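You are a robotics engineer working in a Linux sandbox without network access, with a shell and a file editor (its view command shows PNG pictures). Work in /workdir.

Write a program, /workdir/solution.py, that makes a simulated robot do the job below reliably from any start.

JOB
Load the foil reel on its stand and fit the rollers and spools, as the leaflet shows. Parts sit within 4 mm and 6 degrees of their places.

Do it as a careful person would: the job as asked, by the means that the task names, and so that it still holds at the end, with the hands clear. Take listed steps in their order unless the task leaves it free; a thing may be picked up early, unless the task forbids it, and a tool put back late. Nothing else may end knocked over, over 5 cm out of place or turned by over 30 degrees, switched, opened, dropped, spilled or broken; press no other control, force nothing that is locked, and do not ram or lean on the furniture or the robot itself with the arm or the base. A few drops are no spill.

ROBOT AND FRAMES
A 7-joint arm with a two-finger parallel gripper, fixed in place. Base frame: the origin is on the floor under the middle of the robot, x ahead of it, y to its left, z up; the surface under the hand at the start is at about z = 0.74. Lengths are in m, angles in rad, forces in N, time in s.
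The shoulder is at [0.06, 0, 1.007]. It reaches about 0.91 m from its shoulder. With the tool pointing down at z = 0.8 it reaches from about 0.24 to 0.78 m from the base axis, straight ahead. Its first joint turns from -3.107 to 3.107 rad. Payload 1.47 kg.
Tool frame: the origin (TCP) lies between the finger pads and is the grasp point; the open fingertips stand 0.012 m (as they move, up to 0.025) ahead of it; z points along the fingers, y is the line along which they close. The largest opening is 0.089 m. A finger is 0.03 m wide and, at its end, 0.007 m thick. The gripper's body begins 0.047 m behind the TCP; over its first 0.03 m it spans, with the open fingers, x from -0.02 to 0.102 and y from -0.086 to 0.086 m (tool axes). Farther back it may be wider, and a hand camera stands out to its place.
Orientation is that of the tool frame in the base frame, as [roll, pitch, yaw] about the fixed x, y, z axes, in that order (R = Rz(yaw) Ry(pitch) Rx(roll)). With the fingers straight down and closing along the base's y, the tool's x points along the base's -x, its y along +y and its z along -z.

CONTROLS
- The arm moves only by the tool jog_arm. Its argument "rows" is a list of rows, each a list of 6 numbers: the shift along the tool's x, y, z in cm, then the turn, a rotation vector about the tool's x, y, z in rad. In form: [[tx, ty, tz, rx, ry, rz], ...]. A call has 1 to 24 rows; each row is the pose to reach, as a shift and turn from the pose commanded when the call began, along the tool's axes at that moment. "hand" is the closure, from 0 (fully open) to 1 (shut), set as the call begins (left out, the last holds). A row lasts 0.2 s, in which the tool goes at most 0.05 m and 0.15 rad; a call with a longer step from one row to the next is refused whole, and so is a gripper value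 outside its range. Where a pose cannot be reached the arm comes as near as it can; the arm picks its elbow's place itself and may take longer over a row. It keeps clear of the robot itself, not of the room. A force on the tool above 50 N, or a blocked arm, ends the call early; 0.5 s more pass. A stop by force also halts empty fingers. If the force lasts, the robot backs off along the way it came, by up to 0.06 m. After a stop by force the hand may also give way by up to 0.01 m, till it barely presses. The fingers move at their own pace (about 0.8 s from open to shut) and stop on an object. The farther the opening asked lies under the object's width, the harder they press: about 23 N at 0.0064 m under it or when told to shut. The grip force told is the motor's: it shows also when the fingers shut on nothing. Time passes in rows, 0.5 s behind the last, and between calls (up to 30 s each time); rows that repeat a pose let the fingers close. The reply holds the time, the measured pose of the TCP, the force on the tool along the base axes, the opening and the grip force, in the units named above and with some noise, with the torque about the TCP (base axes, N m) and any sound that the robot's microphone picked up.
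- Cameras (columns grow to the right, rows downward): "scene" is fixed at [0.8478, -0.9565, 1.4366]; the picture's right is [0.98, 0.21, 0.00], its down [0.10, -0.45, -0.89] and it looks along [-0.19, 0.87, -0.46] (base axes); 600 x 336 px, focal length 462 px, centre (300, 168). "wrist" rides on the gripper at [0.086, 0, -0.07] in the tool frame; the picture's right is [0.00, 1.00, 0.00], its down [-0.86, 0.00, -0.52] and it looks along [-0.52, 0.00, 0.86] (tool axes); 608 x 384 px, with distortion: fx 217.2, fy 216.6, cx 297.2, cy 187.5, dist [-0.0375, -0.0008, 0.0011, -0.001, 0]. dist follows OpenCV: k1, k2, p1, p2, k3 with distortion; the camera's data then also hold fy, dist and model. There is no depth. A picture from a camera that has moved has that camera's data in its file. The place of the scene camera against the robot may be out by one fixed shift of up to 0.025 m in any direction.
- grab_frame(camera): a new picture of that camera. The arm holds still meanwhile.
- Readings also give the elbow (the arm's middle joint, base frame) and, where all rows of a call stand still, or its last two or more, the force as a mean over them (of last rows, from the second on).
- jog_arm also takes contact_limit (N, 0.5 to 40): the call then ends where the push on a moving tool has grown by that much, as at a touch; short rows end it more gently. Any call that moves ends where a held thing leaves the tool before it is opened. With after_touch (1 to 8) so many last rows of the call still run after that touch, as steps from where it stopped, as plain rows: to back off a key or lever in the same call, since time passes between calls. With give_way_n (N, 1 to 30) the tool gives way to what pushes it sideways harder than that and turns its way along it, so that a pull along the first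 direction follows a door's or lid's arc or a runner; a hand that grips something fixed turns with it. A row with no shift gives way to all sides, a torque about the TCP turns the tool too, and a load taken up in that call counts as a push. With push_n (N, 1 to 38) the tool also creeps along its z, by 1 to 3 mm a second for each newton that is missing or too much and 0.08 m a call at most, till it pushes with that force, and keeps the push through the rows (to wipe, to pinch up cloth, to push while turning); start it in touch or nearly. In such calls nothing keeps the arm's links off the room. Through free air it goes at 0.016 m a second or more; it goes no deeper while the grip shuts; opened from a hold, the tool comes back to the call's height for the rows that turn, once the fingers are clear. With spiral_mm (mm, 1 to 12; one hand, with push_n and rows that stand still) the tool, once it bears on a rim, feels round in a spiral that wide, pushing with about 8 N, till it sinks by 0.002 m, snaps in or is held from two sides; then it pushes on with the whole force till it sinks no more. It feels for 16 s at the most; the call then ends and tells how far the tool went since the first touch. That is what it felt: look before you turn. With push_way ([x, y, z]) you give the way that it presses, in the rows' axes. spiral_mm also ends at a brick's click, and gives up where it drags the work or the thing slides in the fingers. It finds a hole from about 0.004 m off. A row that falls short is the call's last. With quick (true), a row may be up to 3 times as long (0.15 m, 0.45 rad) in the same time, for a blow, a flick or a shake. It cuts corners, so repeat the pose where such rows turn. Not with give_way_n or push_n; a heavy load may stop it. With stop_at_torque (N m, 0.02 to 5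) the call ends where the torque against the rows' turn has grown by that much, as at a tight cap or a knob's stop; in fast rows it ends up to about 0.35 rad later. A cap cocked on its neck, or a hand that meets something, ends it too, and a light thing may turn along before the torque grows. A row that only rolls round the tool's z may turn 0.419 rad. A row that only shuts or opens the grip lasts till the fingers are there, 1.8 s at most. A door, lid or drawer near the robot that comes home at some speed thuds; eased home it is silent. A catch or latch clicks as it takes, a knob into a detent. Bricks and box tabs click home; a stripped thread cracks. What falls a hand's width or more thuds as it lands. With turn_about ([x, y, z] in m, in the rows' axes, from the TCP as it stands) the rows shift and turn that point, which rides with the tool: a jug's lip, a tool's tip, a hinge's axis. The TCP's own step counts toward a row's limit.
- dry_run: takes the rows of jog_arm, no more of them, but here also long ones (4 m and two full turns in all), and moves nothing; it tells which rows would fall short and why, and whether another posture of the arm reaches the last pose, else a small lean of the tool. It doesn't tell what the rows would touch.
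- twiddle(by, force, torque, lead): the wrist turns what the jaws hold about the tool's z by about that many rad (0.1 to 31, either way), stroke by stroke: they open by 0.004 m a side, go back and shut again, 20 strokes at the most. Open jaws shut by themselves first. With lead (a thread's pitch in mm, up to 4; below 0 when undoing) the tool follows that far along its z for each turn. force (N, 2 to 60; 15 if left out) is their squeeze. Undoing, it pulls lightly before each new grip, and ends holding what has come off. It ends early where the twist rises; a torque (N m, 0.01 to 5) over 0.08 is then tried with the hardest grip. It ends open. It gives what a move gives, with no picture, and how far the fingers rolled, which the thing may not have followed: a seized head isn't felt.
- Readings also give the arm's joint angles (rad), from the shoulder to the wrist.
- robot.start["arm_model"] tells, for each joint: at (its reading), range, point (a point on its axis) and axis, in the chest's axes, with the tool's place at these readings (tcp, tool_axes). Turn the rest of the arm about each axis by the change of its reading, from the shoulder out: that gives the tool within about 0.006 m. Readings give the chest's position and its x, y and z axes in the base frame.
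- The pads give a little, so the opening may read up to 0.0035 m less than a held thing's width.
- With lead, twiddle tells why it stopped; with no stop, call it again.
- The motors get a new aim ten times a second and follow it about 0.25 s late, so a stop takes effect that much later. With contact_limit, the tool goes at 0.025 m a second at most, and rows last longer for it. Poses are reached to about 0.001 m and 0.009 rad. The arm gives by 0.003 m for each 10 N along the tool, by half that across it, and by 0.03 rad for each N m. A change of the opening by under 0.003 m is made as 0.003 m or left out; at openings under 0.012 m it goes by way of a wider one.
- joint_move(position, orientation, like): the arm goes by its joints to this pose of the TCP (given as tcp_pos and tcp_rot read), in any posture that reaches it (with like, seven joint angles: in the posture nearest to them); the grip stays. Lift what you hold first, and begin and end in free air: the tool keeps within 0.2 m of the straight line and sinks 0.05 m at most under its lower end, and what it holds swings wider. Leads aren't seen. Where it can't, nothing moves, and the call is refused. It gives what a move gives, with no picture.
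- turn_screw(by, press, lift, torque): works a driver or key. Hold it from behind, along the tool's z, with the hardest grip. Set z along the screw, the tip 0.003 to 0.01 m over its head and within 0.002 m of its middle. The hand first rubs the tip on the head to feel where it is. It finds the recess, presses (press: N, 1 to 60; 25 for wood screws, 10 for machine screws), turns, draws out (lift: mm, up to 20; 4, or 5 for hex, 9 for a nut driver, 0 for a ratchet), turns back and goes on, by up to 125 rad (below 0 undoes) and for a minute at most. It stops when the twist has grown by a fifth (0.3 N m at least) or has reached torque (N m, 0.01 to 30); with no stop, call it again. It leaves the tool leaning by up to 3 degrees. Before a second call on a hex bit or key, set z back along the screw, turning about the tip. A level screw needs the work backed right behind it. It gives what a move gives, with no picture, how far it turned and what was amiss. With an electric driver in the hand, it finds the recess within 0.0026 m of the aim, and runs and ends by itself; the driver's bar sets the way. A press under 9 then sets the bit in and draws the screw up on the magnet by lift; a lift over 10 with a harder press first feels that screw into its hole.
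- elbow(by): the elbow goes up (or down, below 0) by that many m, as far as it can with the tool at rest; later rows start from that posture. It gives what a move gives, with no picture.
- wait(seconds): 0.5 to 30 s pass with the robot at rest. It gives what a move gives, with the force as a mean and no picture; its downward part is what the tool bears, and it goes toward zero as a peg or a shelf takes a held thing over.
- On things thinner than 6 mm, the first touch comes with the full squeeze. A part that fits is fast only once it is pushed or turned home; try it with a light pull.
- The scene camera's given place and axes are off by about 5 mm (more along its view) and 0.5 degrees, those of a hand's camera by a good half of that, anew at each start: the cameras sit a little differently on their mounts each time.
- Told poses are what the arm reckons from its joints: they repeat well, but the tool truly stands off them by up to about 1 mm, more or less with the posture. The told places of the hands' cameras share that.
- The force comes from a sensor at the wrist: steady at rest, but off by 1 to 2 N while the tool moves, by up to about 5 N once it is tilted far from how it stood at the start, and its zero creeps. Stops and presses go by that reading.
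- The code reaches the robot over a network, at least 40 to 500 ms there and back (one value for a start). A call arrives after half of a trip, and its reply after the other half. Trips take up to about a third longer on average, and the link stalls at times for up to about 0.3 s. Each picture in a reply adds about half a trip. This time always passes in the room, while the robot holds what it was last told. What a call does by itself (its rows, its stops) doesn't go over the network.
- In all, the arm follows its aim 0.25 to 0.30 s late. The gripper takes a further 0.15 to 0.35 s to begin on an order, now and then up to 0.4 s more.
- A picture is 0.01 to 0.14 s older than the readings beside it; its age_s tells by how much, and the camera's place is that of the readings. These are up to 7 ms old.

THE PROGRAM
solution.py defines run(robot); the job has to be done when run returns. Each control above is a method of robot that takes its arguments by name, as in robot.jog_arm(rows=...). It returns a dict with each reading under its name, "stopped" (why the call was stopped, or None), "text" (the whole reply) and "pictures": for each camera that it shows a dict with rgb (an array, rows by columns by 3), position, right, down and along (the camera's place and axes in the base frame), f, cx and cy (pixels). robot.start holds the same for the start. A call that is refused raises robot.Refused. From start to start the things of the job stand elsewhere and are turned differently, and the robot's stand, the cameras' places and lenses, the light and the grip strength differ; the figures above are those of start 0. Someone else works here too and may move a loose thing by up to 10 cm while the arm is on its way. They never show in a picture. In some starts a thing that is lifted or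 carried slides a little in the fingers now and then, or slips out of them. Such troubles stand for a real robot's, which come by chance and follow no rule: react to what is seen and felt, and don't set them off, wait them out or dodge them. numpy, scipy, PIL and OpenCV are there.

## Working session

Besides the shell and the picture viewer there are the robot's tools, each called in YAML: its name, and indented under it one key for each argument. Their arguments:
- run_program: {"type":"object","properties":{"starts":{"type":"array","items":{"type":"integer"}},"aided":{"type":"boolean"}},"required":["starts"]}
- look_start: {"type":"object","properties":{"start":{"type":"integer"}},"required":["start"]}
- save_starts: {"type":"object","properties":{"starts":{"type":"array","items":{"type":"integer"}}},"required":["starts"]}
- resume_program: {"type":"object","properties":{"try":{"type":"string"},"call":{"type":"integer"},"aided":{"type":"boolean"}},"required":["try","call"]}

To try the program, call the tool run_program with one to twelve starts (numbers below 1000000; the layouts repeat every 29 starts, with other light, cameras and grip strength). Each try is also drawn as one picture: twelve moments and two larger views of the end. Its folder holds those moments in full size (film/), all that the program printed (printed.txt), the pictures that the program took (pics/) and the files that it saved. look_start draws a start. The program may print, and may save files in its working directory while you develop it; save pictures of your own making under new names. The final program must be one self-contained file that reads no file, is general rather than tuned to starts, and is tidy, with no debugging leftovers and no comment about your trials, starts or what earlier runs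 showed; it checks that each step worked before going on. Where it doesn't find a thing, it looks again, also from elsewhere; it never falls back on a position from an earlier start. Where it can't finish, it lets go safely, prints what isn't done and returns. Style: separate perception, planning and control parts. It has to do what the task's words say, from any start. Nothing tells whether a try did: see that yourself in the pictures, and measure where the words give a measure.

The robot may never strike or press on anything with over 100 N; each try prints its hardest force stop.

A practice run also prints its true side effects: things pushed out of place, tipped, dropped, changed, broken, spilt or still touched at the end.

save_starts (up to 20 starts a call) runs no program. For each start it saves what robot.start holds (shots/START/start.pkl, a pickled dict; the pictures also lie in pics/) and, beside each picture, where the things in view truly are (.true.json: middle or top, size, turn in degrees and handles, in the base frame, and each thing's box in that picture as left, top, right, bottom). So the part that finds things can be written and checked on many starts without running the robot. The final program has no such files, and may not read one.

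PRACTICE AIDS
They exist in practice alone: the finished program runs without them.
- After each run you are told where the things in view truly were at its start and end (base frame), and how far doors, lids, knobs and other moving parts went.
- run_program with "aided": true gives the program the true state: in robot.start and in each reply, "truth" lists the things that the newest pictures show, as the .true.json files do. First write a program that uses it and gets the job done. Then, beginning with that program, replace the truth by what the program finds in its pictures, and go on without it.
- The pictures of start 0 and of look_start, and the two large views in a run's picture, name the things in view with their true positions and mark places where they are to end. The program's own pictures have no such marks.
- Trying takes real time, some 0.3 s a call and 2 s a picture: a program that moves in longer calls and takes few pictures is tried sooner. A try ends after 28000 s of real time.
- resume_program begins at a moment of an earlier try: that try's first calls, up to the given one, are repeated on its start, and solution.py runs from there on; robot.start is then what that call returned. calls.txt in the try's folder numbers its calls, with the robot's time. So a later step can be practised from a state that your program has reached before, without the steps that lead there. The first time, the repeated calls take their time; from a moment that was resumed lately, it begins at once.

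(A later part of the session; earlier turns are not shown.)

run_program:
  starts: [165,166,167,168,169,170,171,172,173,174,176,178]

```text
start 165: the program ran to its end; ended at 809 s after 376 calls; force stops 0; side effects: none; picture: runs/027_start165/film.png
truly, at the start (base frame, m): cork brake disc middle [0.27, 0.364, 0.782], turned 45.0 degrees; core cone middle [0.371, 0.506, 0.806], turned 101.0 degrees; core cone middle [0.661, -0.004, 0.806], turned 169.0 degrees; narrow foil reel middle [0.278, 0.596, 0.812], turned 45.0 degrees; brass collar middle [0.583, 0.053, 0.771], turned 45.0 degrees; lock pin middle [0.62, 0.173, 0.761], turned 63.0 degrees; guide roller middle [0.202, 0.499, 0.763], turned -135.0 degrees; edge spool middle [0.806, -0.036, 0.752], turned -138.0 degrees; guide roller middle [0.156, 0.453, 0.763], turned -135.0 degrees; edge spool middle [0.665, 0.194, 0.767], turned -177.0 degrees; reel stand middle [0.467, 0.325, 0.816], turned -45.0 degrees; reel parts board middle [0.474, 0.304, 0.759], turned -45.0 degrees
truly, at the end (base frame, m): cork brake disc middle [0.452, 0.439, 0.847], turned 45.0 degrees; core cone middle [0.48, 0.411, 0.846], turned 29.0 degrees; core cone middle [0.535, 0.356, 0.846], turned -94.0 degrees; narrow foil reel middle [0.508, 0.383, 0.845], turned -135.0 degrees; brass collar middle [0.566, 0.325, 0.847], turned 45.0 degrees; lock pin middle [0.576, 0.316, 0.857], turned -134.0 degrees; guide roller middle [0.445, 0.319, 0.792], turned 45.0 degrees; edge spool middle [0.426, 0.218, 0.779], turned -143.0 degrees; guide roller middle [0.413, 0.288, 0.792], turned -135.0 degrees; edge spool middle [0.343, 0.301, 0.779], turned 151.0 degrees; reel stand middle [0.467, 0.325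, 0.816], turned -45.0 degrees; reel parts board middle [0.474, 0.304, 0.759], turned -45.0 degrees; reel stand leaflet middle [0.851, 0.363, 0.873], turned -38.0 degrees
All parts are in their places.

start 166: the program ran to its end; ended at 992 s after 408 calls; force stops 0; side effects: none; picture: runs/027_start166/film.png
truly, at the start (base frame, m): cork brake disc middle [0.412, 0.364, 0.782], turned 45.0 degrees; core cone middle [0.512, 0.506, 0.806], turned 101.0 degrees; core cone middle [0.803, -0.004, 0.806], turned 169.0 degrees; narrow foil reel middle [0.419, 0.596, 0.812], turned 45.0 degrees; brass collar middle [0.725, 0.053, 0.771], turned 45.0 degrees; lock pin middle [0.853, 0.129, 0.761], turned -121.0 degrees; guide roller middle [0.343, 0.499, 0.763], turned -135.0 degrees; edge spool middle [0.701, 0.165, 0.767], turned -159.0 degrees; guide roller middle [0.297, 0.453, 0.763], turned -135.0 degrees; edge spool middle [0.75, 0.135, 0.767], turned -28.0 degrees
truly, at the end (base frame, m): cork brake disc middle [0.593, 0.439, 0.847], turned 45.0 degrees; core cone middle [0.622, 0.41, 0.847], turned 45.0 degrees; core cone middle [0.676, 0.356, 0.847], turned -135.0 degrees; narrow foil reel middle [0.649, 0.383, 0.846], turned -135.0 degrees; brass collar middle [0.708, 0.324, 0.847], turned 45.0 degrees; lock pin middle [0.717, 0.315, 0.857], turned 172.0 degrees; guide roller middle [0.586, 0.32, 0.792], turned 45.0 degrees; edge spool middle [0.567, 0.218, 0.779], turned -144.0 degrees; guide roller middle [0.554, 0.287, 0.792], turned -135.0 degrees; edge spool middle [0.484, 0.301, 0.779], turned 60.0 degrees; reel stand middle [0.608, 0.325, 0.816], turned -45.0 degrees; reel parts board middle [0.615, 0.304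, 0.759], turned -45.0 degrees; reel stand leaflet middle [1.0, 0.416, 0.873], turned -53.0 degrees
foil reel: it lies badly in the hand.
All parts are in their places.

start 167: the program ran to its end; ended at 856 s after 381 calls; force stops 0; side effects: none; picture: runs/027_start167/film.png
truly, at the start (base frame, m): cork brake disc middle [0.27, 0.364, 0.782], turned 45.0 degrees; core cone middle [0.371, 0.506, 0.806], turned 99.0 degrees; core cone middle [0.661, -0.004, 0.806], turned 171.0 degrees; narrow foil reel middle [0.278, 0.596, 0.812], turned 45.0 degrees; brass collar middle [0.583, 0.053, 0.771], turned 45.0 degrees; lock pin middle [0.687, 0.105, 0.761], turned -63.0 degrees; guide roller middle [0.202, 0.499, 0.763], turned -135.0 degrees; edge spool middle [0.706, 0.267, 0.767], turned -32.0 degrees; guide roller middle [0.156, 0.453, 0.763], turned -135.0 degrees; edge spool middle [0.727, -0.055, 0.767], turned -74.0 degrees; reel parts board middle [0.474, 0.304, 0.759], turned -45.0 degrees; reel stand middle [0.467, 0.325, 0.816], turned -45.0 degrees
truly, at the end (base frame, m): cork brake disc middle [0.452, 0.439, 0.846], turned 45.0 degrees; core cone middle [0.48, 0.411, 0.846], turned -11.0 degrees; core cone middle [0.535, 0.356, 0.846], turned 17.0 degrees; narrow foil reel middle [0.508, 0.383, 0.845], turned -85.0 degrees; brass collar middle [0.566, 0.325, 0.847], turned 45.0 degrees; lock pin middle [0.576, 0.315, 0.857], turned -120.0 degrees; guide roller middle [0.444, 0.319, 0.792], turned 45.0 degrees; edge spool middle [0.425, 0.218, 0.779], turned -104.0 degrees; guide roller middle [0.413, 0.288, 0.792], turned -135.0 degrees; edge spool middle [0.343, 0.301, 0.779], turned 11.0 degrees; reel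 stand middle [0.467, 0.325, 0.816], turned -45.0 degrees; reel parts board middle [0.474, 0.304, 0.759], turned -45.0 degrees; reel stand leaflet middle [0.84, 0.419, 0.873], turned -51.0 degrees
All parts are in their places.

start 168: the program ran to its end; ended at 974 s after 451 calls; force stops 0; side effects: none; picture: runs/027_start168/film.png
truly, at the start (base frame, m): cork brake disc middle [0.341, 0.222, 0.782], turned 45.0 degrees; core cone middle [0.442, 0.364, 0.806], turned 99.0 degrees; core cone middle [0.732, -0.145, 0.806], turned 171.0 degrees; narrow foil reel middle [0.348, 0.454, 0.812], turned 45.0 degrees; brass collar middle [0.654, -0.088, 0.771], turned 45.0 degrees; lock pin middle [0.696, 0.1, 0.761], turned 141.0 degrees; guide roller middle [0.273, 0.358, 0.763], turned -135.0 degrees; edge spool middle [0.895, -0.105, 0.767], turned -72.0 degrees; guide roller middle [0.227, 0.312, 0.763], turned -135.0 degrees; edge spool middle [0.878, -0.152, 0.755], turned 122.0 degrees; reel stand middle [0.537, 0.184, 0.816], turned -45.0 degrees; reel parts board middle [0.544, 0.163, 0.759], turned -45.0 degrees
truly, at the end (base frame, m): cork brake disc middle [0.522, 0.297, 0.846], turned 45.0 degrees; core cone middle [0.551, 0.269, 0.846], turned 55.0 degrees; core cone middle [0.605, 0.215, 0.846], turned 176.0 degrees; narrow foil reel middle [0.578, 0.242, 0.845], turned 42.0 degrees; brass collar middle [0.637, 0.183, 0.847], turned 45.0 degrees; lock pin middle [0.646, 0.174, 0.857], turned -159.0 degrees; guide roller middle [0.515, 0.177, 0.792], turned 45.0 degrees; edge spool middle [0.497, 0.076, 0.779], turned -37.0 degrees; guide roller middle [0.484, 0.145, 0.792], turned -135.0 degrees; edge spool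 middle [0.414, 0.158, 0.779], turned 36.0 degrees; reel stand middle [0.537, 0.184, 0.816], turned -45.0 degrees; reel parts board middle [0.544, 0.163, 0.759], turned -45.0 degrees; reel stand leaflet middle [0.933, 0.218, 0.873], turned -44.0 degrees
All parts are in their places.

start 169: the program ran to its end; ended at 1202 s after 565 calls; force stops 0; side effects: none; picture: runs/027_start169/film.png
truly, at the start (base frame, m): cork brake disc middle [0.376, 0.328, 0.782], turned 45.0 degrees; core cone middle [0.477, 0.47, 0.806], turned 99.0 degrees; core cone middle [0.767, -0.039, 0.806], turned 171.0 degrees; narrow foil reel middle [0.384, 0.56, 0.812], turned 45.0 degrees; brass collar middle [0.689, 0.018, 0.771], turned 45.0 degrees; lock pin middle [0.676, 0.137, 0.761], turned -165.0 degrees; guide roller middle [0.308, 0.464, 0.763], turned -135.0 degrees; edge spool middle [0.93, -0.048, 0.752], turned -129.0 degrees; guide roller middle [0.262, 0.418, 0.763], turned -135.0 degrees; edge spool middle [0.776, 0.25, 0.767], turned 11.0 degrees; reel stand middle [0.573, 0.29, 0.816], turned -45.0 degrees; reel parts board middle [0.58, 0.269, 0.759], turned -45.0 degrees
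truly, at the end (base frame, m): cork brake disc middle [0.558, 0.404, 0.847], turned 45.0 degrees; core cone middle [0.586, 0.375, 0.846], turned -16.0 degrees; core cone middle [0.641, 0.321, 0.846], turned 32.0 degrees; narrow foil reel middle [0.614, 0.348, 0.846], turned -135.0 degrees; brass collar middle [0.672, 0.289, 0.847], turned 45.0 degrees; lock pin middle [0.682, 0.28, 0.857], turned 18.0 degrees; guide roller middle [0.551, 0.284, 0.792], turned 45.0 degrees; edge spool middle [0.449, 0.265, 0.779], turned -123.0 degrees; guide roller middle [0.519, 0.252, 0.792], turned 45.0 degrees; edge spool middle [0.532, 0.182, 0.779], turned -72.0 degrees; reel stand middle [0.573, 0.29, 0.816], turned -45.0 degrees; reel parts board middle [0.58, 0.269, 0.759], turned -45.0 degrees; reel stand leaflet middle [0.926, 0.389, 0.873], turned -42.0 degrees
foil reel: it slipped out of the fingers.
core cone: it slipped out of the fingers.
brass collar: it slipped out of the fingers.
brass collar: it is not where it was.
brass collar: it slipped out of the fingers.
guide roller: it slipped out of the fingers.
All parts are in their places.

start 170: the program ran to its end; ended at 1011 s after 413 calls; force stops 0; side effects: none; picture: runs/027_start170/film.png
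truly, at the start (base frame, m): cork brake disc middle [0.27, 0.293, 0.782], turned 45.0 degrees; core cone middle [0.371, 0.435, 0.806], turned 101.0 degrees; core cone middle [0.661, -0.075, 0.806], turned 169.0 degrees; narrow foil reel middle [0.278, 0.525, 0.812], turned 45.0 degrees; brass collar middle [0.583, -0.018, 0.771], turned 45.0 degrees; lock pin middle [0.799, 0.035, 0.761], turned 61.0 degrees; guide roller middle [0.202, 0.428, 0.763], turned -135.0 degrees; edge spool middle [0.864, -0.018, 0.755], turned -149.0 degrees; guide roller middle [0.156, 0.382, 0.763], turned -135.0 degrees; edge spool middle [0.783, 0.112, 0.767], turned -78.0 degrees
truly, at the end (base frame, m): cork brake disc middle [0.452, 0.368, 0.846], turned 45.0 degrees; core cone middle [0.48, 0.34, 0.846], turned -128.0 degrees; core cone middle [0.535, 0.285, 0.846], turned -131.0 degrees; narrow foil reel middle [0.508, 0.313, 0.846], turned -135.0 degrees; brass collar middle [0.566, 0.254, 0.847], turned 45.0 degrees; lock pin middle [0.576, 0.245, 0.857], turned -134.0 degrees; guide roller middle [0.444, 0.249, 0.792], turned 45.0 degrees; edge spool middle [0.343, 0.23, 0.779], turned 134.0 degrees; guide roller middle [0.412, 0.217, 0.792], turned 45.0 degrees; edge spool middle [0.426, 0.147, 0.779], turned -165.0 degrees; reel stand middle [0.467, 0.255, 0.816], turned -45.0 degrees; reel parts board middle [0.474, 0.233, 0.759], turned -45.0 degrees; reel stand leaflet middle [0.856, 0.332, 0.873], turned -55.0 degrees
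All parts are in their places.

start 171: the program ran to its end; ended at 1097 s after 463 calls; force stops 0; side effects: none; picture: runs/027_start171/film.png
truly, at the start (base frame, m): cork brake disc middle [0.27, 0.293, 0.782], turned 45.0 degrees; core cone middle [0.371, 0.435, 0.806], turned 99.0 degrees; core cone middle [0.661, -0.075, 0.806], turned 171.0 degrees; narrow foil reel middle [0.278, 0.525, 0.812], turned 45.0 degrees; brass collar middle [0.583, -0.018, 0.771], turned 45.0 degrees; lock pin middle [0.798, -0.04, 0.761], turned -85.0 degrees; guide roller middle [0.202, 0.428, 0.763], turned -135.0 degrees; edge spool middle [0.651, 0.107, 0.767], turned 117.0 degrees; guide roller middle [0.156, 0.382, 0.763], turned -135.0 degrees; edge spool middle [0.767, -0.083, 0.767], turned -1.0 degrees; reel stand middle [0.467, 0.255, 0.816], turned -45.0 degrees
truly, at the end (base frame, m): cork brake disc middle [0.452, 0.368, 0.846], turned 45.0 degrees; core cone middle [0.48, 0.34, 0.846], turned -9.0 degrees; core cone middle [0.535, 0.285, 0.846], turned -2.0 degrees; narrow foil reel middle [0.508, 0.313, 0.845], turned -135.0 degrees; brass collar middle [0.566, 0.254, 0.847], turned 45.0 degrees; lock pin middle [0.576, 0.244, 0.857], turned 101.0 degrees; guide roller middle [0.443, 0.249, 0.792], turned 45.0 degrees; edge spool middle [0.343, 0.229, 0.779], turned -123.0 degrees; guide roller middle [0.413, 0.217, 0.792], turned -135.0 degrees; edge spool middle [0.426, 0.147, 0.779], turned 103.0 degrees; reel stand middle [0.467, 0.255, 0.816], turned -45.0 degrees; reel parts board middle [0.474, 0.233, 0.759], turned -45.0 degrees; reel stand leaflet middle [0.853, 0.247, 0.873], turned -45.0 degrees
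foil reel: it lies badly in the hand.
foil reel: it lies badly in the hand.
lock pin: it is not where it was.
All parts are in their places.

start 172: the program ran to its end; ended at 790 s after 369 calls; force stops 0; side effects: none; picture: runs/027_start172/film.png
truly, at the start (base frame, m): cork brake disc middle [0.235, 0.328, 0.782], turned 45.0 degrees; core cone middle [0.336, 0.47, 0.806], turned 101.0 degrees; core cone middle [0.626, -0.039, 0.806], turned 169.0 degrees; narrow foil reel middle [0.242, 0.56, 0.812], turned 45.0 degrees; brass collar middle [0.548, 0.018, 0.771], turned 45.0 degrees; lock pin middle [0.698, -0.125, 0.747], turned -55.0 degrees; guide roller middle [0.167, 0.464, 0.763], turned -135.0 degrees; edge spool middle [0.521, 0.111, 0.767], turned -155.0 degrees; guide roller middle [0.121, 0.418, 0.763], turned -135.0 degrees; edge spool middle [0.634, 0.071, 0.767], turned 145.0 degrees; reel parts board middle [0.438, 0.269, 0.759], turned -45.0 degrees; reel stand middle [0.431, 0.29, 0.816], turned -45.0 degrees
truly, at the end (base frame, m): cork brake disc middle [0.416, 0.404, 0.846], turned 45.0 degrees; core cone middle [0.445, 0.375, 0.846], turned 21.0 degrees; core cone middle [0.499, 0.321, 0.846], turned -127.0 degrees; narrow foil reel middle [0.472, 0.348, 0.845], turned 41.0 degrees; brass collar middle [0.531, 0.289, 0.847], turned 45.0 degrees; lock pin middle [0.54, 0.28, 0.857], turned 0.0 degrees; guide roller middle [0.409, 0.284, 0.792], turned 45.0 degrees; edge spool middle [0.39, 0.183, 0.779], turned -158.0 degrees; guide roller middle [0.377, 0.253, 0.792], turned -135.0 degrees; edge spool middle [0.308, 0.265, 0.779], turned -114.0 degrees; reel stand middle [0.431, 0.29, 0.816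], turned -45.0 degrees; reel parts board middle [0.438, 0.269, 0.759], turned -45.0 degrees; reel stand leaflet middle [0.835, 0.359, 0.873], turned -59.0 degrees
All parts are in their places.

start 173: the program ran to its end; ended at 1140 s after 473 calls; force stops 0; side effects: none; picture: runs/027_start173/film.png
truly, at the start (base frame, m): cork brake disc middle [0.306, 0.399, 0.782], turned 45.0 degrees; core cone middle [0.406, 0.541, 0.806], turned 100.0 degrees; core cone middle [0.697, 0.032, 0.806], turned 170.0 degrees; narrow foil reel middle [0.313, 0.631, 0.812], turned 45.0 degrees; brass collar middle [0.619, 0.088, 0.771], turned 45.0 degrees; lock pin middle [0.889, 0.085, 0.754], turned -173.0 degrees; guide roller middle [0.237, 0.534, 0.763], turned -135.0 degrees; edge spool middle [0.812, 0.243, 0.767], turned -10.0 degrees; guide roller middle [0.191, 0.488, 0.763], turned -135.0 degrees; edge spool middle [0.744, 0.174, 0.767], turned 130.0 degrees; reel stand middle [0.502, 0.361, 0.816], turned -45.0 degrees; reel parts board middle [0.509, 0.339, 0.759], turned -45.0 degrees
truly, at the end (base frame, m): cork brake disc middle [0.487, 0.475, 0.846], turned 45.0 degrees; core cone middle [0.516, 0.446, 0.846], turned -72.0 degrees; core cone middle [0.57, 0.392, 0.846], turned -11.0 degrees; narrow foil reel middle [0.543, 0.419, 0.846], turned 45.0 degrees; brass collar middle [0.602, 0.36, 0.847], turned 45.0 degrees; lock pin middle [0.611, 0.351, 0.857], turned -157.0 degrees; guide roller middle [0.48, 0.354, 0.792], turned 45.0 degrees; edge spool middle [0.461, 0.253, 0.779], turned 96.0 degrees; guide roller middle [0.448, 0.323, 0.792], turned -135.0 degrees; edge spool middle [0.378, 0.336, 0.779], turned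 -136.0 degrees; reel stand middle [0.502, 0.361, 0.816], turned -45.0 degrees; reel parts board middle [0.509, 0.34, 0.759], turned -45.0 degrees; reel stand leaflet middle [0.857, 0.463, 0.873], turned -45.0 degrees
foil reel: it slipped out of the fingers.
edge spool: it slipped out of the fingers.
edge spool: it slipped out of the fingers.
All parts are in their places.

start 174: the program ran to its end; ended at 838 s after 370 calls; force stops 0; side effects: none; picture: runs/027_start174/film.png
truly, at the start (base frame, m): cork brake disc middle [0.376, 0.257, 0.782], turned 45.0 degrees; core cone middle [0.477, 0.4, 0.806], turned 100.0 degrees; core cone middle [0.767, -0.11, 0.806], turned 170.0 degrees; narrow foil reel middle [0.384, 0.49, 0.812], turned 45.0 degrees; brass collar middle [0.689, -0.053, 0.771], turned 45.0 degrees; lock pin middle [0.773, 0.085, 0.761], turned -154.0 degrees; guide roller middle [0.308, 0.393, 0.763], turned -135.0 degrees; edge spool middle [0.834, -0.145, 0.767], turned -116.0 degrees; guide roller middle [0.262, 0.347, 0.763], turned -135.0 degrees; edge spool middle [0.844, -0.052, 0.767], turned 24.0 degrees; reel stand middle [0.573, 0.219, 0.816], turned -45.0 degrees; reel parts board middle [0.58, 0.198, 0.759], turned -45.0 degrees
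truly, at the end (base frame, m): cork brake disc middle [0.558, 0.333, 0.846], turned 45.0 degrees; core cone middle [0.586, 0.305, 0.847], turned -135.0 degrees; core cone middle [0.641, 0.25, 0.847], turned 45.0 degrees; narrow foil reel middle [0.614, 0.277, 0.846], turned -135.0 degrees; brass collar middle [0.672, 0.219, 0.847], turned 45.0 degrees; lock pin middle [0.682, 0.21, 0.857], turned 173.0 degrees; guide roller middle [0.55, 0.214, 0.792], turned 45.0 degrees; edge spool middle [0.532, 0.112, 0.779], turned -179.0 degrees; guide roller middle [0.519, 0.182, 0.792], turned -135.0 degrees; edge spool middle [0.449, 0.195, 0.779], turned -62.0 degrees; reel stand middle [0.573, 0.219, 0.816], turned -45.0 degrees; reel parts board middle [0.58, 0.198, 0.759], turned -45.0 degrees; reel stand leaflet middle [0.96, 0.309, 0.873], turned -41.0 degrees
All parts are in their places.

start 176: the program ran to its end; ended at 907 s after 376 calls; force stops 0; side effects: none; picture: runs/027_start176/film.png
truly, at the start (base frame, m): cork brake disc middle [0.341, 0.222, 0.782], turned 45.0 degrees; core cone middle [0.442, 0.364, 0.806], turned 99.0 degrees; core cone middle [0.732, -0.145, 0.806], turned 171.0 degrees; narrow foil reel middle [0.348, 0.454, 0.812], turned 45.0 degrees; brass collar middle [0.654, -0.088, 0.771], turned 45.0 degrees; lock pin middle [0.662, -0.021, 0.761], turned 155.0 degrees; guide roller middle [0.273, 0.358, 0.763], turned -135.0 degrees; edge spool middle [0.817, -0.086, 0.767], turned 166.0 degrees; guide roller middle [0.227, 0.312, 0.763], turned -135.0 degrees; edge spool middle [0.884, -0.02, 0.767], turned 81.0 degrees
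truly, at the end (base frame, m): cork brake disc middle [0.522, 0.298, 0.847], turned 45.0 degrees; core cone middle [0.551, 0.269, 0.846], turned -123.0 degrees; core cone middle [0.606, 0.215, 0.846], turned 43.0 degrees; narrow foil reel middle [0.578, 0.242, 0.845], turned 44.0 degrees; brass collar middle [0.637, 0.183, 0.847], turned 45.0 degrees; lock pin middle [0.646, 0.174, 0.857], turned -161.0 degrees; guide roller middle [0.514, 0.178, 0.792], turned 45.0 degrees; edge spool middle [0.413, 0.159, 0.779], turned 105.0 degrees; guide roller middle [0.483, 0.147, 0.792], turned -135.0 degrees; edge spool middle [0.496, 0.077, 0.779], turned 115.0 degrees; reel stand middle [0.537, 0.184, 0.816], turned -45.0 degrees; reel parts board middle [0.544, 0.163, 0.759], turned -45.0 degrees; reel stand leaflet middle [0.898, 0.29, 0.873], turned -52.0 degrees
lock pin: it has moved.
All parts are in their places.

start 178: the program ran to its end; ended at 1301 s after 523 calls; force stops 0; side effects: none; picture: runs/027_start178/film.png
truly, at the start (base frame, m): cork brake disc middle [0.306, 0.257, 0.782], turned 45.0 degrees; core cone middle [0.406, 0.4, 0.806], turned 100.0 degrees; core cone middle [0.697, -0.11, 0.806], turned 170.0 degrees; narrow foil reel middle [0.313, 0.49, 0.812], turned 45.0 degrees; brass collar middle [0.619, -0.053, 0.771], turned 45.0 degrees; lock pin middle [0.767, 0.013, 0.761], turned -64.0 degrees; guide roller middle [0.237, 0.393, 0.763], turned -135.0 degrees; edge spool middle [0.827, -0.165, 0.752], turned -129.0 degrees; guide roller middle [0.191, 0.347, 0.763], turned -135.0 degrees; edge spool middle [0.789, -0.079, 0.767], turned 86.0 degrees; reel stand middle [0.502, 0.219, 0.816], turned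 -45.0 degrees; reel parts board middle [0.509, 0.198, 0.759], turned -45.0 degrees
truly, at the end (base frame, m): cork brake disc middle [0.487, 0.333, 0.846], turned 45.0 degrees; core cone middle [0.516, 0.305, 0.846], turned -141.0 degrees; core cone middle [0.57, 0.25, 0.847], turned -135.0 degrees; narrow foil reel middle [0.543, 0.277, 0.846], turned -135.0 degrees; brass collar middle [0.601, 0.219, 0.847], turned 45.0 degrees; lock pin middle [0.611, 0.209, 0.857], turned -145.0 degrees; guide roller middle [0.48, 0.212, 0.792], turned 45.0 degrees; edge spool middle [0.461, 0.112, 0.779], turned 130.0 degrees; guide roller middle [0.448, 0.182, 0.792], turned -135.0 degrees; edge spool middle [0.378, 0.194, 0.779], turned 59.0 degrees; reel stand middle [0.502, 0.219, 0.816], turned -45.0 degrees; reel parts board middle [0.509, 0.198, 0.759], turned -45.0 degrees; reel stand leaflet middle [0.871, 0.306, 0.873], turned -45.0 degrees
foil reel: it slipped out of the fingers.
foil reel: it does not show in the hand as it should.
All parts are in their places.
```

```bash
cd /workdir; ls runs/027_start178 | grep -v pkl; for s in 166 171 178; do echo "=== $s"; awk '/: foil reel/{f=1} /: core cone/{if(f)exit} f' runs/027_start$s/log.txt | grep -v -E "register|trace|view" | cut -c1-180; done
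```

```text
calls.txt
film
film.png
log.txt
pics
printed.txt
solution.py
=== 166
-- call 90 t=254: foil reel
    check guide roller at=[-329.66  -54.21   11.3     1.      0.      0.01] d=[1.38 0.1  0.55] agree=0.8
    check foil reel at=[-344.47   67.71   60.42    1.      0.      0.  ] d=[0.97 0.24 0.  ] agree=0.81
== foil reel 0.5s G0.2 w26.1 [ 28.03 -57.62  37.88  -0.68   0.27  -0.68] take z[-0.68  0.73  0.06] x[-0.68 -0.66  0.31] c1.2 leave z[-0.68  0.73  0.06] x[-0.68 -0.66  0.31] c2.6
    opening 42.1 -> 42.0 F=0.1
    check foil reel at=[-345.74   67.61   60.61    1.      0.      0.  ] d=[-1.27 -0.1   0.19] agree=0.79
    check foil reel at=[-345.72   67.61   60.59    1.      0.      0.  ] d=[ 0.02  0.01 -0.01] agree=0.63
    opening 0.0 -> 24.8 F=24.0
    gripped opening=24.8 force=[1.7 0.3 0. ] q=[0.62 0.8  0.09 1.85 2.22 1.27 2.23]
    fit_held loose=0.76
    held d=[ 0.87 -0.47 -1.2  -0.48 -1.39 -0.07] agree=0.38 t=0.38
foil reel: it lies badly in the hand.
    fit_held loose=0.6
    held d=[ 3.65  2.82  6.02 -2.16  1.8   2.72] agree=0.1 t=6.85
    fit_held loose=0.6
    held d=[-0.51 -2.   -1.16  0.44 -1.62 -0.92] agree=0.11 t=0.38
    fit_held loose=0.7
    held d=[-0.79  0.18 -0.58 -0.28  0.72  0.49] agree=0.27 t=0.37
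    fit_held loose=0.67
    held d=[-0.18 -0.17 -0.14  0.17 -0.48 -0.32] agree=0.23 t=0.43
    STOP stopped in row 10: the force on the tool changed by as much as was ask [0.4, 0.5, -2.5]
    opening 35.1 -> 35.3 F=0.1
-- call 132 t=357: foil reel
    check foil reel at=[-343.9    71.28   60.12   -1.      0.03    0.01] d=[0.64 4.72 0.12] agree=0.78
== foil reel 0.5s G0.2 w26.1 [ 28.03 -57.62  37.88  -0.68   0.27  -0.68] take z[-0.66  0.75  0.07] x[-0.7  -0.64  0.32] c1.2 leave z[-0.68  0.73  0.06] x[-0.68 -0.66  0.31] c2.6
    opening 42.1 -> 42.0 F=0.0
    check foil reel at=[-344.11   70.93   60.16   -1.      0.03    0.01] d=[-0.21 -0.36  0.04] agree=0.82
    check foil reel at=[-344.09   70.98   60.15   -1.      0.03    0.01] d=[ 0.02  0.05 -0.01] agree=0.79
    opening 0.0 -> 25.2 F=23.7
    gripped opening=25.2 force=[ 0.1 -1.2  2.4] q=[0.63 0.79 0.09 1.87 2.27 1.27 2.22]
    fit_held loose=0.81
    held d=[ 0.7  -1.23 -0.56  0.14 -0.12 -0.18] agree=0.21 t=0.32
    fit_held loose=0.79
    held d=[ 0.16 -0.38  0.25 -0.08 -0.05  0.06] agree=0.32 t=0.43
    insert left=44.32 free=True push=[ 0.28 -0.    0.2 ] beside=[ 0.   -0.    0.32]
    insert left=30.03 free=True push=[ 0.42 -0.42 -0.5 ] beside=[0.   0.02 0.05]
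    insert left=16.1 free=True push=[-0.   -1.55 -1.  ] beside=[ 0.    0.4  -0.43]
    insert left=8.11 free=True push=[ 0.49 -0.78 -0.4 ] beside=[ 0.    0.2  -0.22]
    insert left=-0.16 free=True push=[ 4.74 -0.36  0.59] beside=[ 0.   -0.43 -0.71]
    opening 32.1 -> 31.8 F=0.0
    check foil reel at=[-32.25  80.04  93.71   1.     0.    -0.  ] d=[ 0.23 -0.14 -0.59] agree=0.82
    confirm errors=[0.05 1.31 0.03] seated=True
=== 171
-- call 93 t=244: foil reel
    swing [ 1.19 -0.02  0.    2.17 -0.05  0.7   2.48] [ 1.06 -0.02  0.13  2.17 -0.04  0.69  2.46] [-0.08  0.16 -0.08 -0.12 -0.29 -0.02]
    check guide roller at=[-330.33  -55.47   11.38    1.      0.      0.  ] d=[ 0.67 -0.95  0.54] agree=0.84
    check foil reel at=[-345.69   66.29   59.95    1.      0.     -0.  ] d=[-1.16 -1.66 -0.26] agree=0.78
== foil reel 0.4s G0.2 w26.1 [ 28.03 -57.62  37.88  -0.68   0.27  -0.68] take z[-0.68  0.73  0.06] x[-0.68 -0.66  0.31] c1.2 leave z[-0.68  0.73  0.06] x[-0.68 -0.66  0.31] c2.5
    opening 42.1 -> 42.0 F=0.0
    check foil reel at=[-344.07   67.09   59.63    1.     -0.01    0.  ] d=[ 1.62  0.8  -0.32] agree=0.67
    check foil reel at=[-343.9    67.03   59.6     1.     -0.      0.  ] d=[ 0.17 -0.06 -0.03] agree=0.55
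    opening 0.0 -> 24.1 F=27.7
    gripped opening=24.1 force=[ 1.9  0.7 -2.2] q=[0.68 0.52 0.08 2.42 2.36 1.46 1.99]
    fit_held loose=0.57
    held d=[-3.81  0.15  7.86 -1.87 -0.83  1.57] agree=0.22 t=6.7
foil reel: it lies badly in the hand.
    STOP stopped in row 20: the force on the tool changed by as much as was ask [1.7, -0.9, -4.8]
    opening 36.1 -> 36.0 F=0.3
    STOP stopped in row 11: the force on the tool changed by as much as was ask [-2.0, 1.9, -0.7]
-- call 126 t=347: foil reel
    swing [ 0.32  0.06  0.    2.07 -0.08  0.73 -2.09] [ 0.18  0.06  0.15  2.07 -0.09  0.72 -2.09] [ 0.19  0.04 -0.   -0.07 -0.22 -0.28]
    swing [ 0.32  0.06  0.    2.07 -0.08  0.73 -2.09] [ 0.18  0.06  0.15  2.07 -0.09  0.72 -2.08] [-0.13 -0.24  0.42 -0.14 -0.16 -0.03]
    check core cone at=[350.44 -84.58  53.94  -1.    -0.01  -0.  ] d=[-0.26  0.17 -0.43] agree=0.8
    settle at=[156.23  62.    60.    -0.94   0.35   0.  ] merit=0.33
    check foil reel at=None d=None agree=0.34
    search foil reel at=[155.79  59.01  60.     0.87  -0.48  -0.  ] t=0.83
    swing [ 0.33  0.    0.    2.17 -0.14  0.62 -1.69] [ 0.21  0.    0.12  2.18 -0.14  0.62 -1.69] [ 0.49  0.02  0.04 -0.2   0.07 -0.02]
    settle at=[155.8   59.17  59.04   0.87  -0.49  -0.  ] merit=0.74
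    check foil reel at=[155.8   59.17  59.04   0.87  -0.49  -0.  ] d=[ 0.  0. -0.] agree=0.79
== foil reel 0.4s G0.2 w26.1 [ 28.03 -57.62  37.88  -0.68   0.27  -0.68] take z[-0.24  0.97 -0.06] x[-0.89 -0.19  0.42] c1.3 leave z[-0.68  0.73  0.06] x[-0.68 -0.66  0.31] c2.5
    opening 42.1 -> 42.0 F=0.1
    check foil reel at=[156.    59.04  59.     0.87  -0.48   0.  ] d=[ 0.19 -0.13 -0.04] agree=0.81
    check foil reel at=[155.93  59.15  58.96   0.87  -0.48  -0.  ] d=[-0.07  0.11 -0.05] agree=0.79
    opening 0.0 -> 24.1 F=28.1
    gripped opening=24.1 force=[ 1.4 -1.6  0.4] q=[-0.22  0.65  0.04  2.01  1.85  1.33  2.45]
    fit_held loose=0.78
    held d=[-2.55  0.68  4.82 -2.29 -6.62 -0.31] agree=0.2 t=7.54
foil reel: it lies badly in the hand.
    fit_held loose=0.68
    held d=[-0.11 -0.46 -0.28  0.09 -0.11 -0.11] agree=0.24 t=0.48
    STOP stopped in row 11: the force on the tool changed by as much as was ask [0.3, 1.2, -6.1]
    opening 35.1 -> 34.8 F=0.2
-- call 170 t=457: foil reel
    swing [1.12 0.05 0.   2.05 0.13 0.82 2.61] [0.98 0.06 0.15 2.05 0.12 0.82 2.61] [ 0.16  0.1   0.3  -0.12  0.23 -0.1 ]
    check foil reel at=[-346.5    68.83   59.68   -1.      0.     -0.  ] d=[-1.39  1.44 -0.32] agree=0.74
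== foil reel 0.5s G0.2 w26.1 [ 28.03 -57.62  37.88  -0.68   0.27  -0.68] take z[-0.68  0.73  0.06] x[-0.68 -0.66  0.31] c1.2 leave z[-0.68  0.73  0.06] x[-0.68 -0.66  0.31] c2.5
    opening 42.1 -> 42.0 F=0.1
    check foil reel at=[-344.68   68.74   59.03   -1.      0.     -0.  ] d=[ 1.82 -0.09 -0.65] agree=0.8
    check foil reel at=[-344.71   68.8    58.97   -1.      0.     -0.  ] d=[-0.03  0.06 -0.06] agree=0.57
    opening 0.0 -> 24.8 F=28.3
    gripped opening=24.8 force=[ 2.3  0.6 -1.3] q=[0.75 0.52 0.02 2.42 2.37 1.48 2.01]
    fit_held loose=0.67
    held d=[ 1.06 -0.27  0.37 -1.3  -1.09  0.87] agree=0.26 t=0.43
    fit_held loose=0.76
    held d=[ 0.57  0.19  0.36 -0.12  0.03  0.13] agree=0.31 t=0.39
    fit_held loose=0.81
    held d=[-0.17  0.08  0.15 -0.02 -0.01  0.01] agree=0.33 t=0.49
    insert left=43.58 free=True push=[-0.21  0.07  0.1 ] beside=[0.   0.04 0.82]
    insert left=29.8 free=True push=[-0.21  0.07 -0.3 ] beside=[ 0.   -0.37 -0.3 ]
    insert left=15.94 free=True push=[0. 0. 0.] beside=[ 0.    0.14 -0.02]
    insert left=6.95 free=True push=[-0.21  0.07 -0.2 ] beside=[0.   0.59 0.06]
    insert left=0.67 free=True push=[ 5.51  0.59 -0.49] beside=[ 0.   -1.2  -0.04]
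    opening 30.1 -> 29.6 F=0.1
    check foil reel at=[-31.25  80.04  93.13   1.    -0.    -0.02] d=[ 0.41  0.66 -1.86] agree=0.85
    confirm errors=[1.05 1.89 0.91] seated=True
=== 178
-- call 90 t=265: foil reel
    swing [ 1.09 -0.07  0.    2.23  0.01  0.7   2.33] [ 0.92 -0.07  0.17  2.22  0.02  0.7   2.32] [-0.3   0.26  0.48 -0.05  0.2   0.05]
    swing [ 1.09 -0.07  0.    2.23  0.01  0.7   2.33] [ 0.92 -0.07  0.17  2.22  0.03  0.7   2.32] [-0.24 -0.06  0.33 -0.11  0.18 -0.01]
    check guide roller at=[-329.26  -53.96   11.86    1.      0.      0.  ] d=[1.56 0.3  0.92] agree=0.79
    check foil reel at=[-344.57   68.02   60.43    1.      0.      0.  ] d=[0.84 0.48 0.04] agree=0.8
== foil reel 0.6s G0.2 w26.1 [ 28.03 -57.62  37.88  -0.68   0.27  -0.68] take z[-0.68  0.73  0.06] x[-0.68 -0.66  0.31] c1.2 leave z[-0.68  0.73  0.06] x[-0.68 -0.66  0.31] c2.5
    opening 42.1 -> 42.0 F=0.1
    check foil reel at=[-345.19   68.03   60.37    1.     -0.     -0.  ] d=[-0.62  0.01 -0.06] agree=0.79
    check foil reel at=[-345.11   68.01   60.36    1.     -0.      0.  ] d=[ 0.08 -0.01 -0.01] agree=0.74
    opening 0.0 -> 24.0 F=28.3
    gripped opening=24.0 force=[2.9 0.1 0.5] q=[0.58 0.52 0.04 2.41 2.21 1.48 2.04]
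    STOP stopped in row 14: the held thing left the tool; the commanded pose is [0.7, 0.0, -0.8]
    opening 30.1 -> 30.0 F=0.2
foil reel: it slipped out of the fingers.
-- call 112 t=324: foil reel
    swing [ 0.79  0.09  0.    2.12  0.09  0.65 -1.36] [ 0.66  0.09  0.13  2.13  0.07  0.64 -1.34] [-0.   -0.24  0.56 -0.11 -0.04 -0.03]
    check guide roller at=[-329.75  -54.04   11.72    1.     -0.01   -0.01] d=[1.07 0.22 0.77] agree=0.78
    search foil reel at=[-228.17  194.4    45.79    0.      0.17    0.99] t=1.04
    check guide roller at=[-329.91  -54.53   10.54    1.     -0.     -0.  ] d=[ 0.91 -0.27 -0.41] agree=0.74
    settle at=[-227.27  194.68   45.6    -0.      0.17    0.99] merit=0.65
    check foil reel at=[-227.27  194.68   45.6    -0.      0.17    0.99] d=[0. 0. 0.] agree=0.7
== foil reel 0.5s G0.2 w26.1 [-28.03  57.62  37.88   0.68  -0.27  -0.68] take z[-0.73 -0.18 -0.66] x[-0.66  0.42  0.62] c5.3 leave z[-0.68  0.73  0.06] x[ 0.68  0.66 -0.31] c2.8
    opening 42.1 -> 42.0 F=0.1
    check foil reel at=[-227.94  194.59   46.4     0.01    0.16    0.99] d=[-0.68 -0.09  0.8 ] agree=0.93
    check foil reel at=[-227.51  194.43   46.08   -0.      0.17    0.99] d=[ 0.43 -0.16 -0.32] agree=0.7
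    opening 0.0 -> 25.2 F=27.9
    gripped opening=25.2 force=[-0.3  2.1  0.5] q=[ 0.6   0.9  -0.01  1.14  0.76  1.53 -1.59]
    fit_held loose=0.34
    held d=None agree=0.15 t=7.57
foil reel: it does not show in the hand as it should.
    STOP stopped in row 10: the held thing left the tool; the commanded pose is [0.9, -0.1, -0.5]
    opening 30.1 -> 30.0 F=0.1
-- call 146 t=418: foil reel
    check core cone at=[350.48 -86.87  53.71  -1.     0.02  -0.  ] d=[ 0.2  -1.67  0.06] agree=0.73
    check lock pin at=[313.28  51.72   9.58   0.33   0.94   0.03] d=[0.48 0.24 0.58] agree=0.6
    search foil reel at=[181.98 130.21  60.    -0.58   0.81   0.  ] t=2.88
    settle at=[182.21 130.23  60.    -0.58   0.81  -0.  ] merit=0.75
    check foil reel at=[182.25 130.26  59.75  -0.58   0.81  -0.  ] d=[ 0.04  0.03 -0.25] agree=0.76
== foil reel 0.4s G0.2 w26.1 [ 28.03 -57.62  37.88  -0.68   0.27  -0.68] take z[0.19 0.98 0.06] x[-0.94  0.16  0.31] c1.2 leave z[-0.68  0.73  0.06] x[-0.68 -0.66  0.31] c2.5
    opening 42.1 -> 42.0 F=0.0
    check foil reel at=[181.51 130.04  59.66  -0.58   0.81  -0.  ] d=[-0.75 -0.22 -0.09] agree=0.86
    check foil reel at=[181.59 130.04  59.69  -0.58   0.81   0.  ] d=[ 0.09 -0.01  0.04] agree=0.75
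    opening 0.0 -> 25.2 F=28.0
    gripped opening=25.2 force=[ 1.7 -2.7  1.8] q=[-0.09  0.72  0.04  2.    2.46  1.28  2.12]
    fit_held loose=0.8
    held d=[-1.34 -1.54 -0.45 -0.09 -0.19  0.01] agree=0.27 t=0.4
    fit_held loose=0.82
    held d=[ 0.37  0.53 -0.3   0.01  0.04 -0.  ] agree=0.28 t=0.42
    fit_held loose=0.8
    held d=[ 0.31 -0.15  0.21 -0.03  0.01  0.03] agree=0.27 t=0.42
    fit_held loose=0.74
    held d=[-0.12  0.06 -0.13 -0.07  0.03  0.09] agree=0.32 t=0.43
    insert left=42.87 free=True push=[-0.28  0.14 -0.1 ] beside=[ 0.   -0.19  0.85]
    insert left=29.43 free=True push=[-0.29 -0.85 -0.4 ] beside=[ 0.   -0.01 -0.21]
    insert left=15.85 free=True push=[ 0.49 -1.63 -0.41] beside=[ 0.    0.18 -0.98]
    insert left=7.44 free=True push=[-0.14 -0.28 -0.4 ] beside=[ 0.   -0.01 -0.56]
    insert left=0.37 free=True push=[5.52 0.26 1.29] beside=[ 0.   -0.69 -0.44]
    opening 32.1 -> 31.6 F=0.0
    check foil reel at=[-32.18  79.79  93.82   1.    -0.    -0.  ] d=[-0.22  0.39 -0.87] agree=0.86
    confirm errors=[0.12 1.28 0.05] seated=True
```

```bash
cd /workdir; cat show.py; cat tscene.py 2>/dev/null | head -5; ls; awk '/: foil reel/{f=1} /: core cone/{if(f)exit} f' runs/027_start166/log.txt | grep -E "view|held" | head; awk '/: foil reel/{f=1} /: core cone/{if(f)exit} f' runs/027_start171/log.txt | grep -E "view|held|call"
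```

```text
# show.py run out scale cols view[:x0,y0,x1,y1]...  draws the model over saved views
from tscene import *
def loadv(run,n,sc):
    pic,tool,op=pickle.load(open(f'{run}/v{n:03d}.pkl','rb')); v=View(pic,tool,op); v.rgb=pic['rgb']; return v
def scene_of(run):
    sc=Scene(); sc.board,sc.mount,sc.white=pickle.load(open(f'{run}/cal.pkl','rb'))
    for p in sc.parts: p.pose=p.cradle
    return sc
def draw(v,solids,hiders,box_=(0,0,608,384),sc=1,margin=1.5):
    x0,y0,x1,y1=box_
    im=cv2.resize((255*(v.rgb[y0:y1,x0:x1,::-1]/255.)**.8).astype(np.uint8),None,fx=sc,fy=sc,interpolation=cv2.INTER_CUBIC)
    if solids:
        P,T=v.outline(solids,hiders,margin)
        for u in v.project(P): cv2.circle(im,(int((u[0]-x0+.5)*sc),int((u[1]-y0+.5)*sc)),0 if sc<3 else 1,(0,255,0),-1)
    return im
def sheet(ims,cols,out='v/a.png'):
    h=max(i.shape[0] for i in ims); w=max(i.shape[1] for i in ims)
    ims=[np.pad(i,((0,h-i.shape[0]),(0,w-i.shape[1]),(0,0))) for i in ims]
    while len(ims)%cols: ims.append(np.zeros_like(ims[0]))
    cv2.imwrite(out,np.vstack([np.hstack(ims[k:k+cols]) for k in range(0,len(ims),cols)]))
def state(path):
    d=pickle.load(open(path,'rb')); sc=Scene(); sc.board,sc.mount,sc.white=d['board'],d['mount'],d['white']
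    for p,q in zip(sc.parts,d['parts']): p.pose,p.lost_at=q['pose'],q['lost_at']
    K=Kinematics.__new__(Kinematics); K.__dict__.update(d['kin']); return sc,Planner(K,sc)
def note(*a,**k): pass
def _p(T): return None if T is None else np.r_[T[:3, 3], T[:3, 2]]
np.set_printoptions(precision=2,suppress=True,linewidth=200)
if __name__=='__main__':
    run=sys.argv[1]; sc=scene_of(run); ims=[]
    for n in sys.argv[3:]:
        v=loadv(run,int(n),sc); sc.register(v); ims.append(draw(v,STAND+HOLDERS+[p.solid() for p in sc.parts if p.pose is not None],sc.solids()))
    sheet(ims,int(sys.argv[2]))
import sys,pickle,json,time,os
def note(*a,**k): pass
for f in ('a_geometry','b_models','c_perception','d_planning'):
    if os.path.exists(f'src/{f}.py'): exec(compile(open(f'src/{f}.py').read(),f'src/{f}.py','exec'))
def things(i):
__pycache__
build.sh
cal.pkl
crop.py
dev.py
dims.pkl
e1.py
ed.py
ex1.py
ex2.py
ex3.py
ex4.py
ex_lib.py
lp.py
meas.py
meas2.py
meas3.py
mkstate.py
mont.py
pics
resume.txt
runs
shots
show.py
solution.py
src
src_v1
src_v2
src_v3
src_v4
src_v5
start0
t1.py
t10.py
t11.py
t12.py
t13.py
t14.py
t15.py
t16.py
t17.py
t18.py
t19.py
t2.py
t3.py
t4.py
t5.py
t6.py
t7.py
t8.py
t9.py
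tab.py
tboard.py
tcal.py
tcol.py
tdbg.py
tik.py
tmc.py
tplan.py
tre.py
treel.py
tscene.py
v
  view 16 t=264
  view 17 t=278
  view 18 t=309
    fit_held loose=0.76
    held d=[ 0.87 -0.47 -1.2  -0.48 -1.39 -0.07] agree=0.38 t=0.38
  view 19 t=330
    fit_held loose=0.6
    held d=[ 3.65  2.82  6.02 -2.16  1.8   2.72] agree=0.1 t=6.85
  view 20 t=339
    fit_held loose=0.6
-- call 93 t=244: foil reel
  view 16 t=254
  view 17 t=270
  view 18 t=301
    fit_held loose=0.57
    held d=[-3.81  0.15  7.86 -1.87 -0.83  1.57] agree=0.22 t=6.7
-- call 126 t=347: foil reel
  view 19 t=362
  view 20 t=369
  view 21 t=377
  view 22 t=383
  view 23 t=397
  view 24 t=412
    fit_held loose=0.78
    held d=[-2.55  0.68  4.82 -2.29 -6.62 -0.31] agree=0.2 t=7.54
  view 25 t=444
    fit_held loose=0.68
    held d=[-0.11 -0.46 -0.28  0.09 -0.11 -0.11] agree=0.24 t=0.48
-- call 170 t=457: foil reel
  view 26 t=467
  view 27 t=481
  view 28 t=515
    fit_held loose=0.67
    held d=[ 1.06 -0.27  0.37 -1.3  -1.09  0.87] agree=0.26 t=0.43
  view 29 t=518
    fit_held loose=0.76
    held d=[ 0.57  0.19  0.36 -0.12  0.03  0.13] agree=0.31 t=0.39
  view 30 t=526
    fit_held loose=0.81
    held d=[-0.17  0.08  0.15 -0.02 -0.01  0.01] agree=0.33 t=0.49
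  view 31 t=558
```

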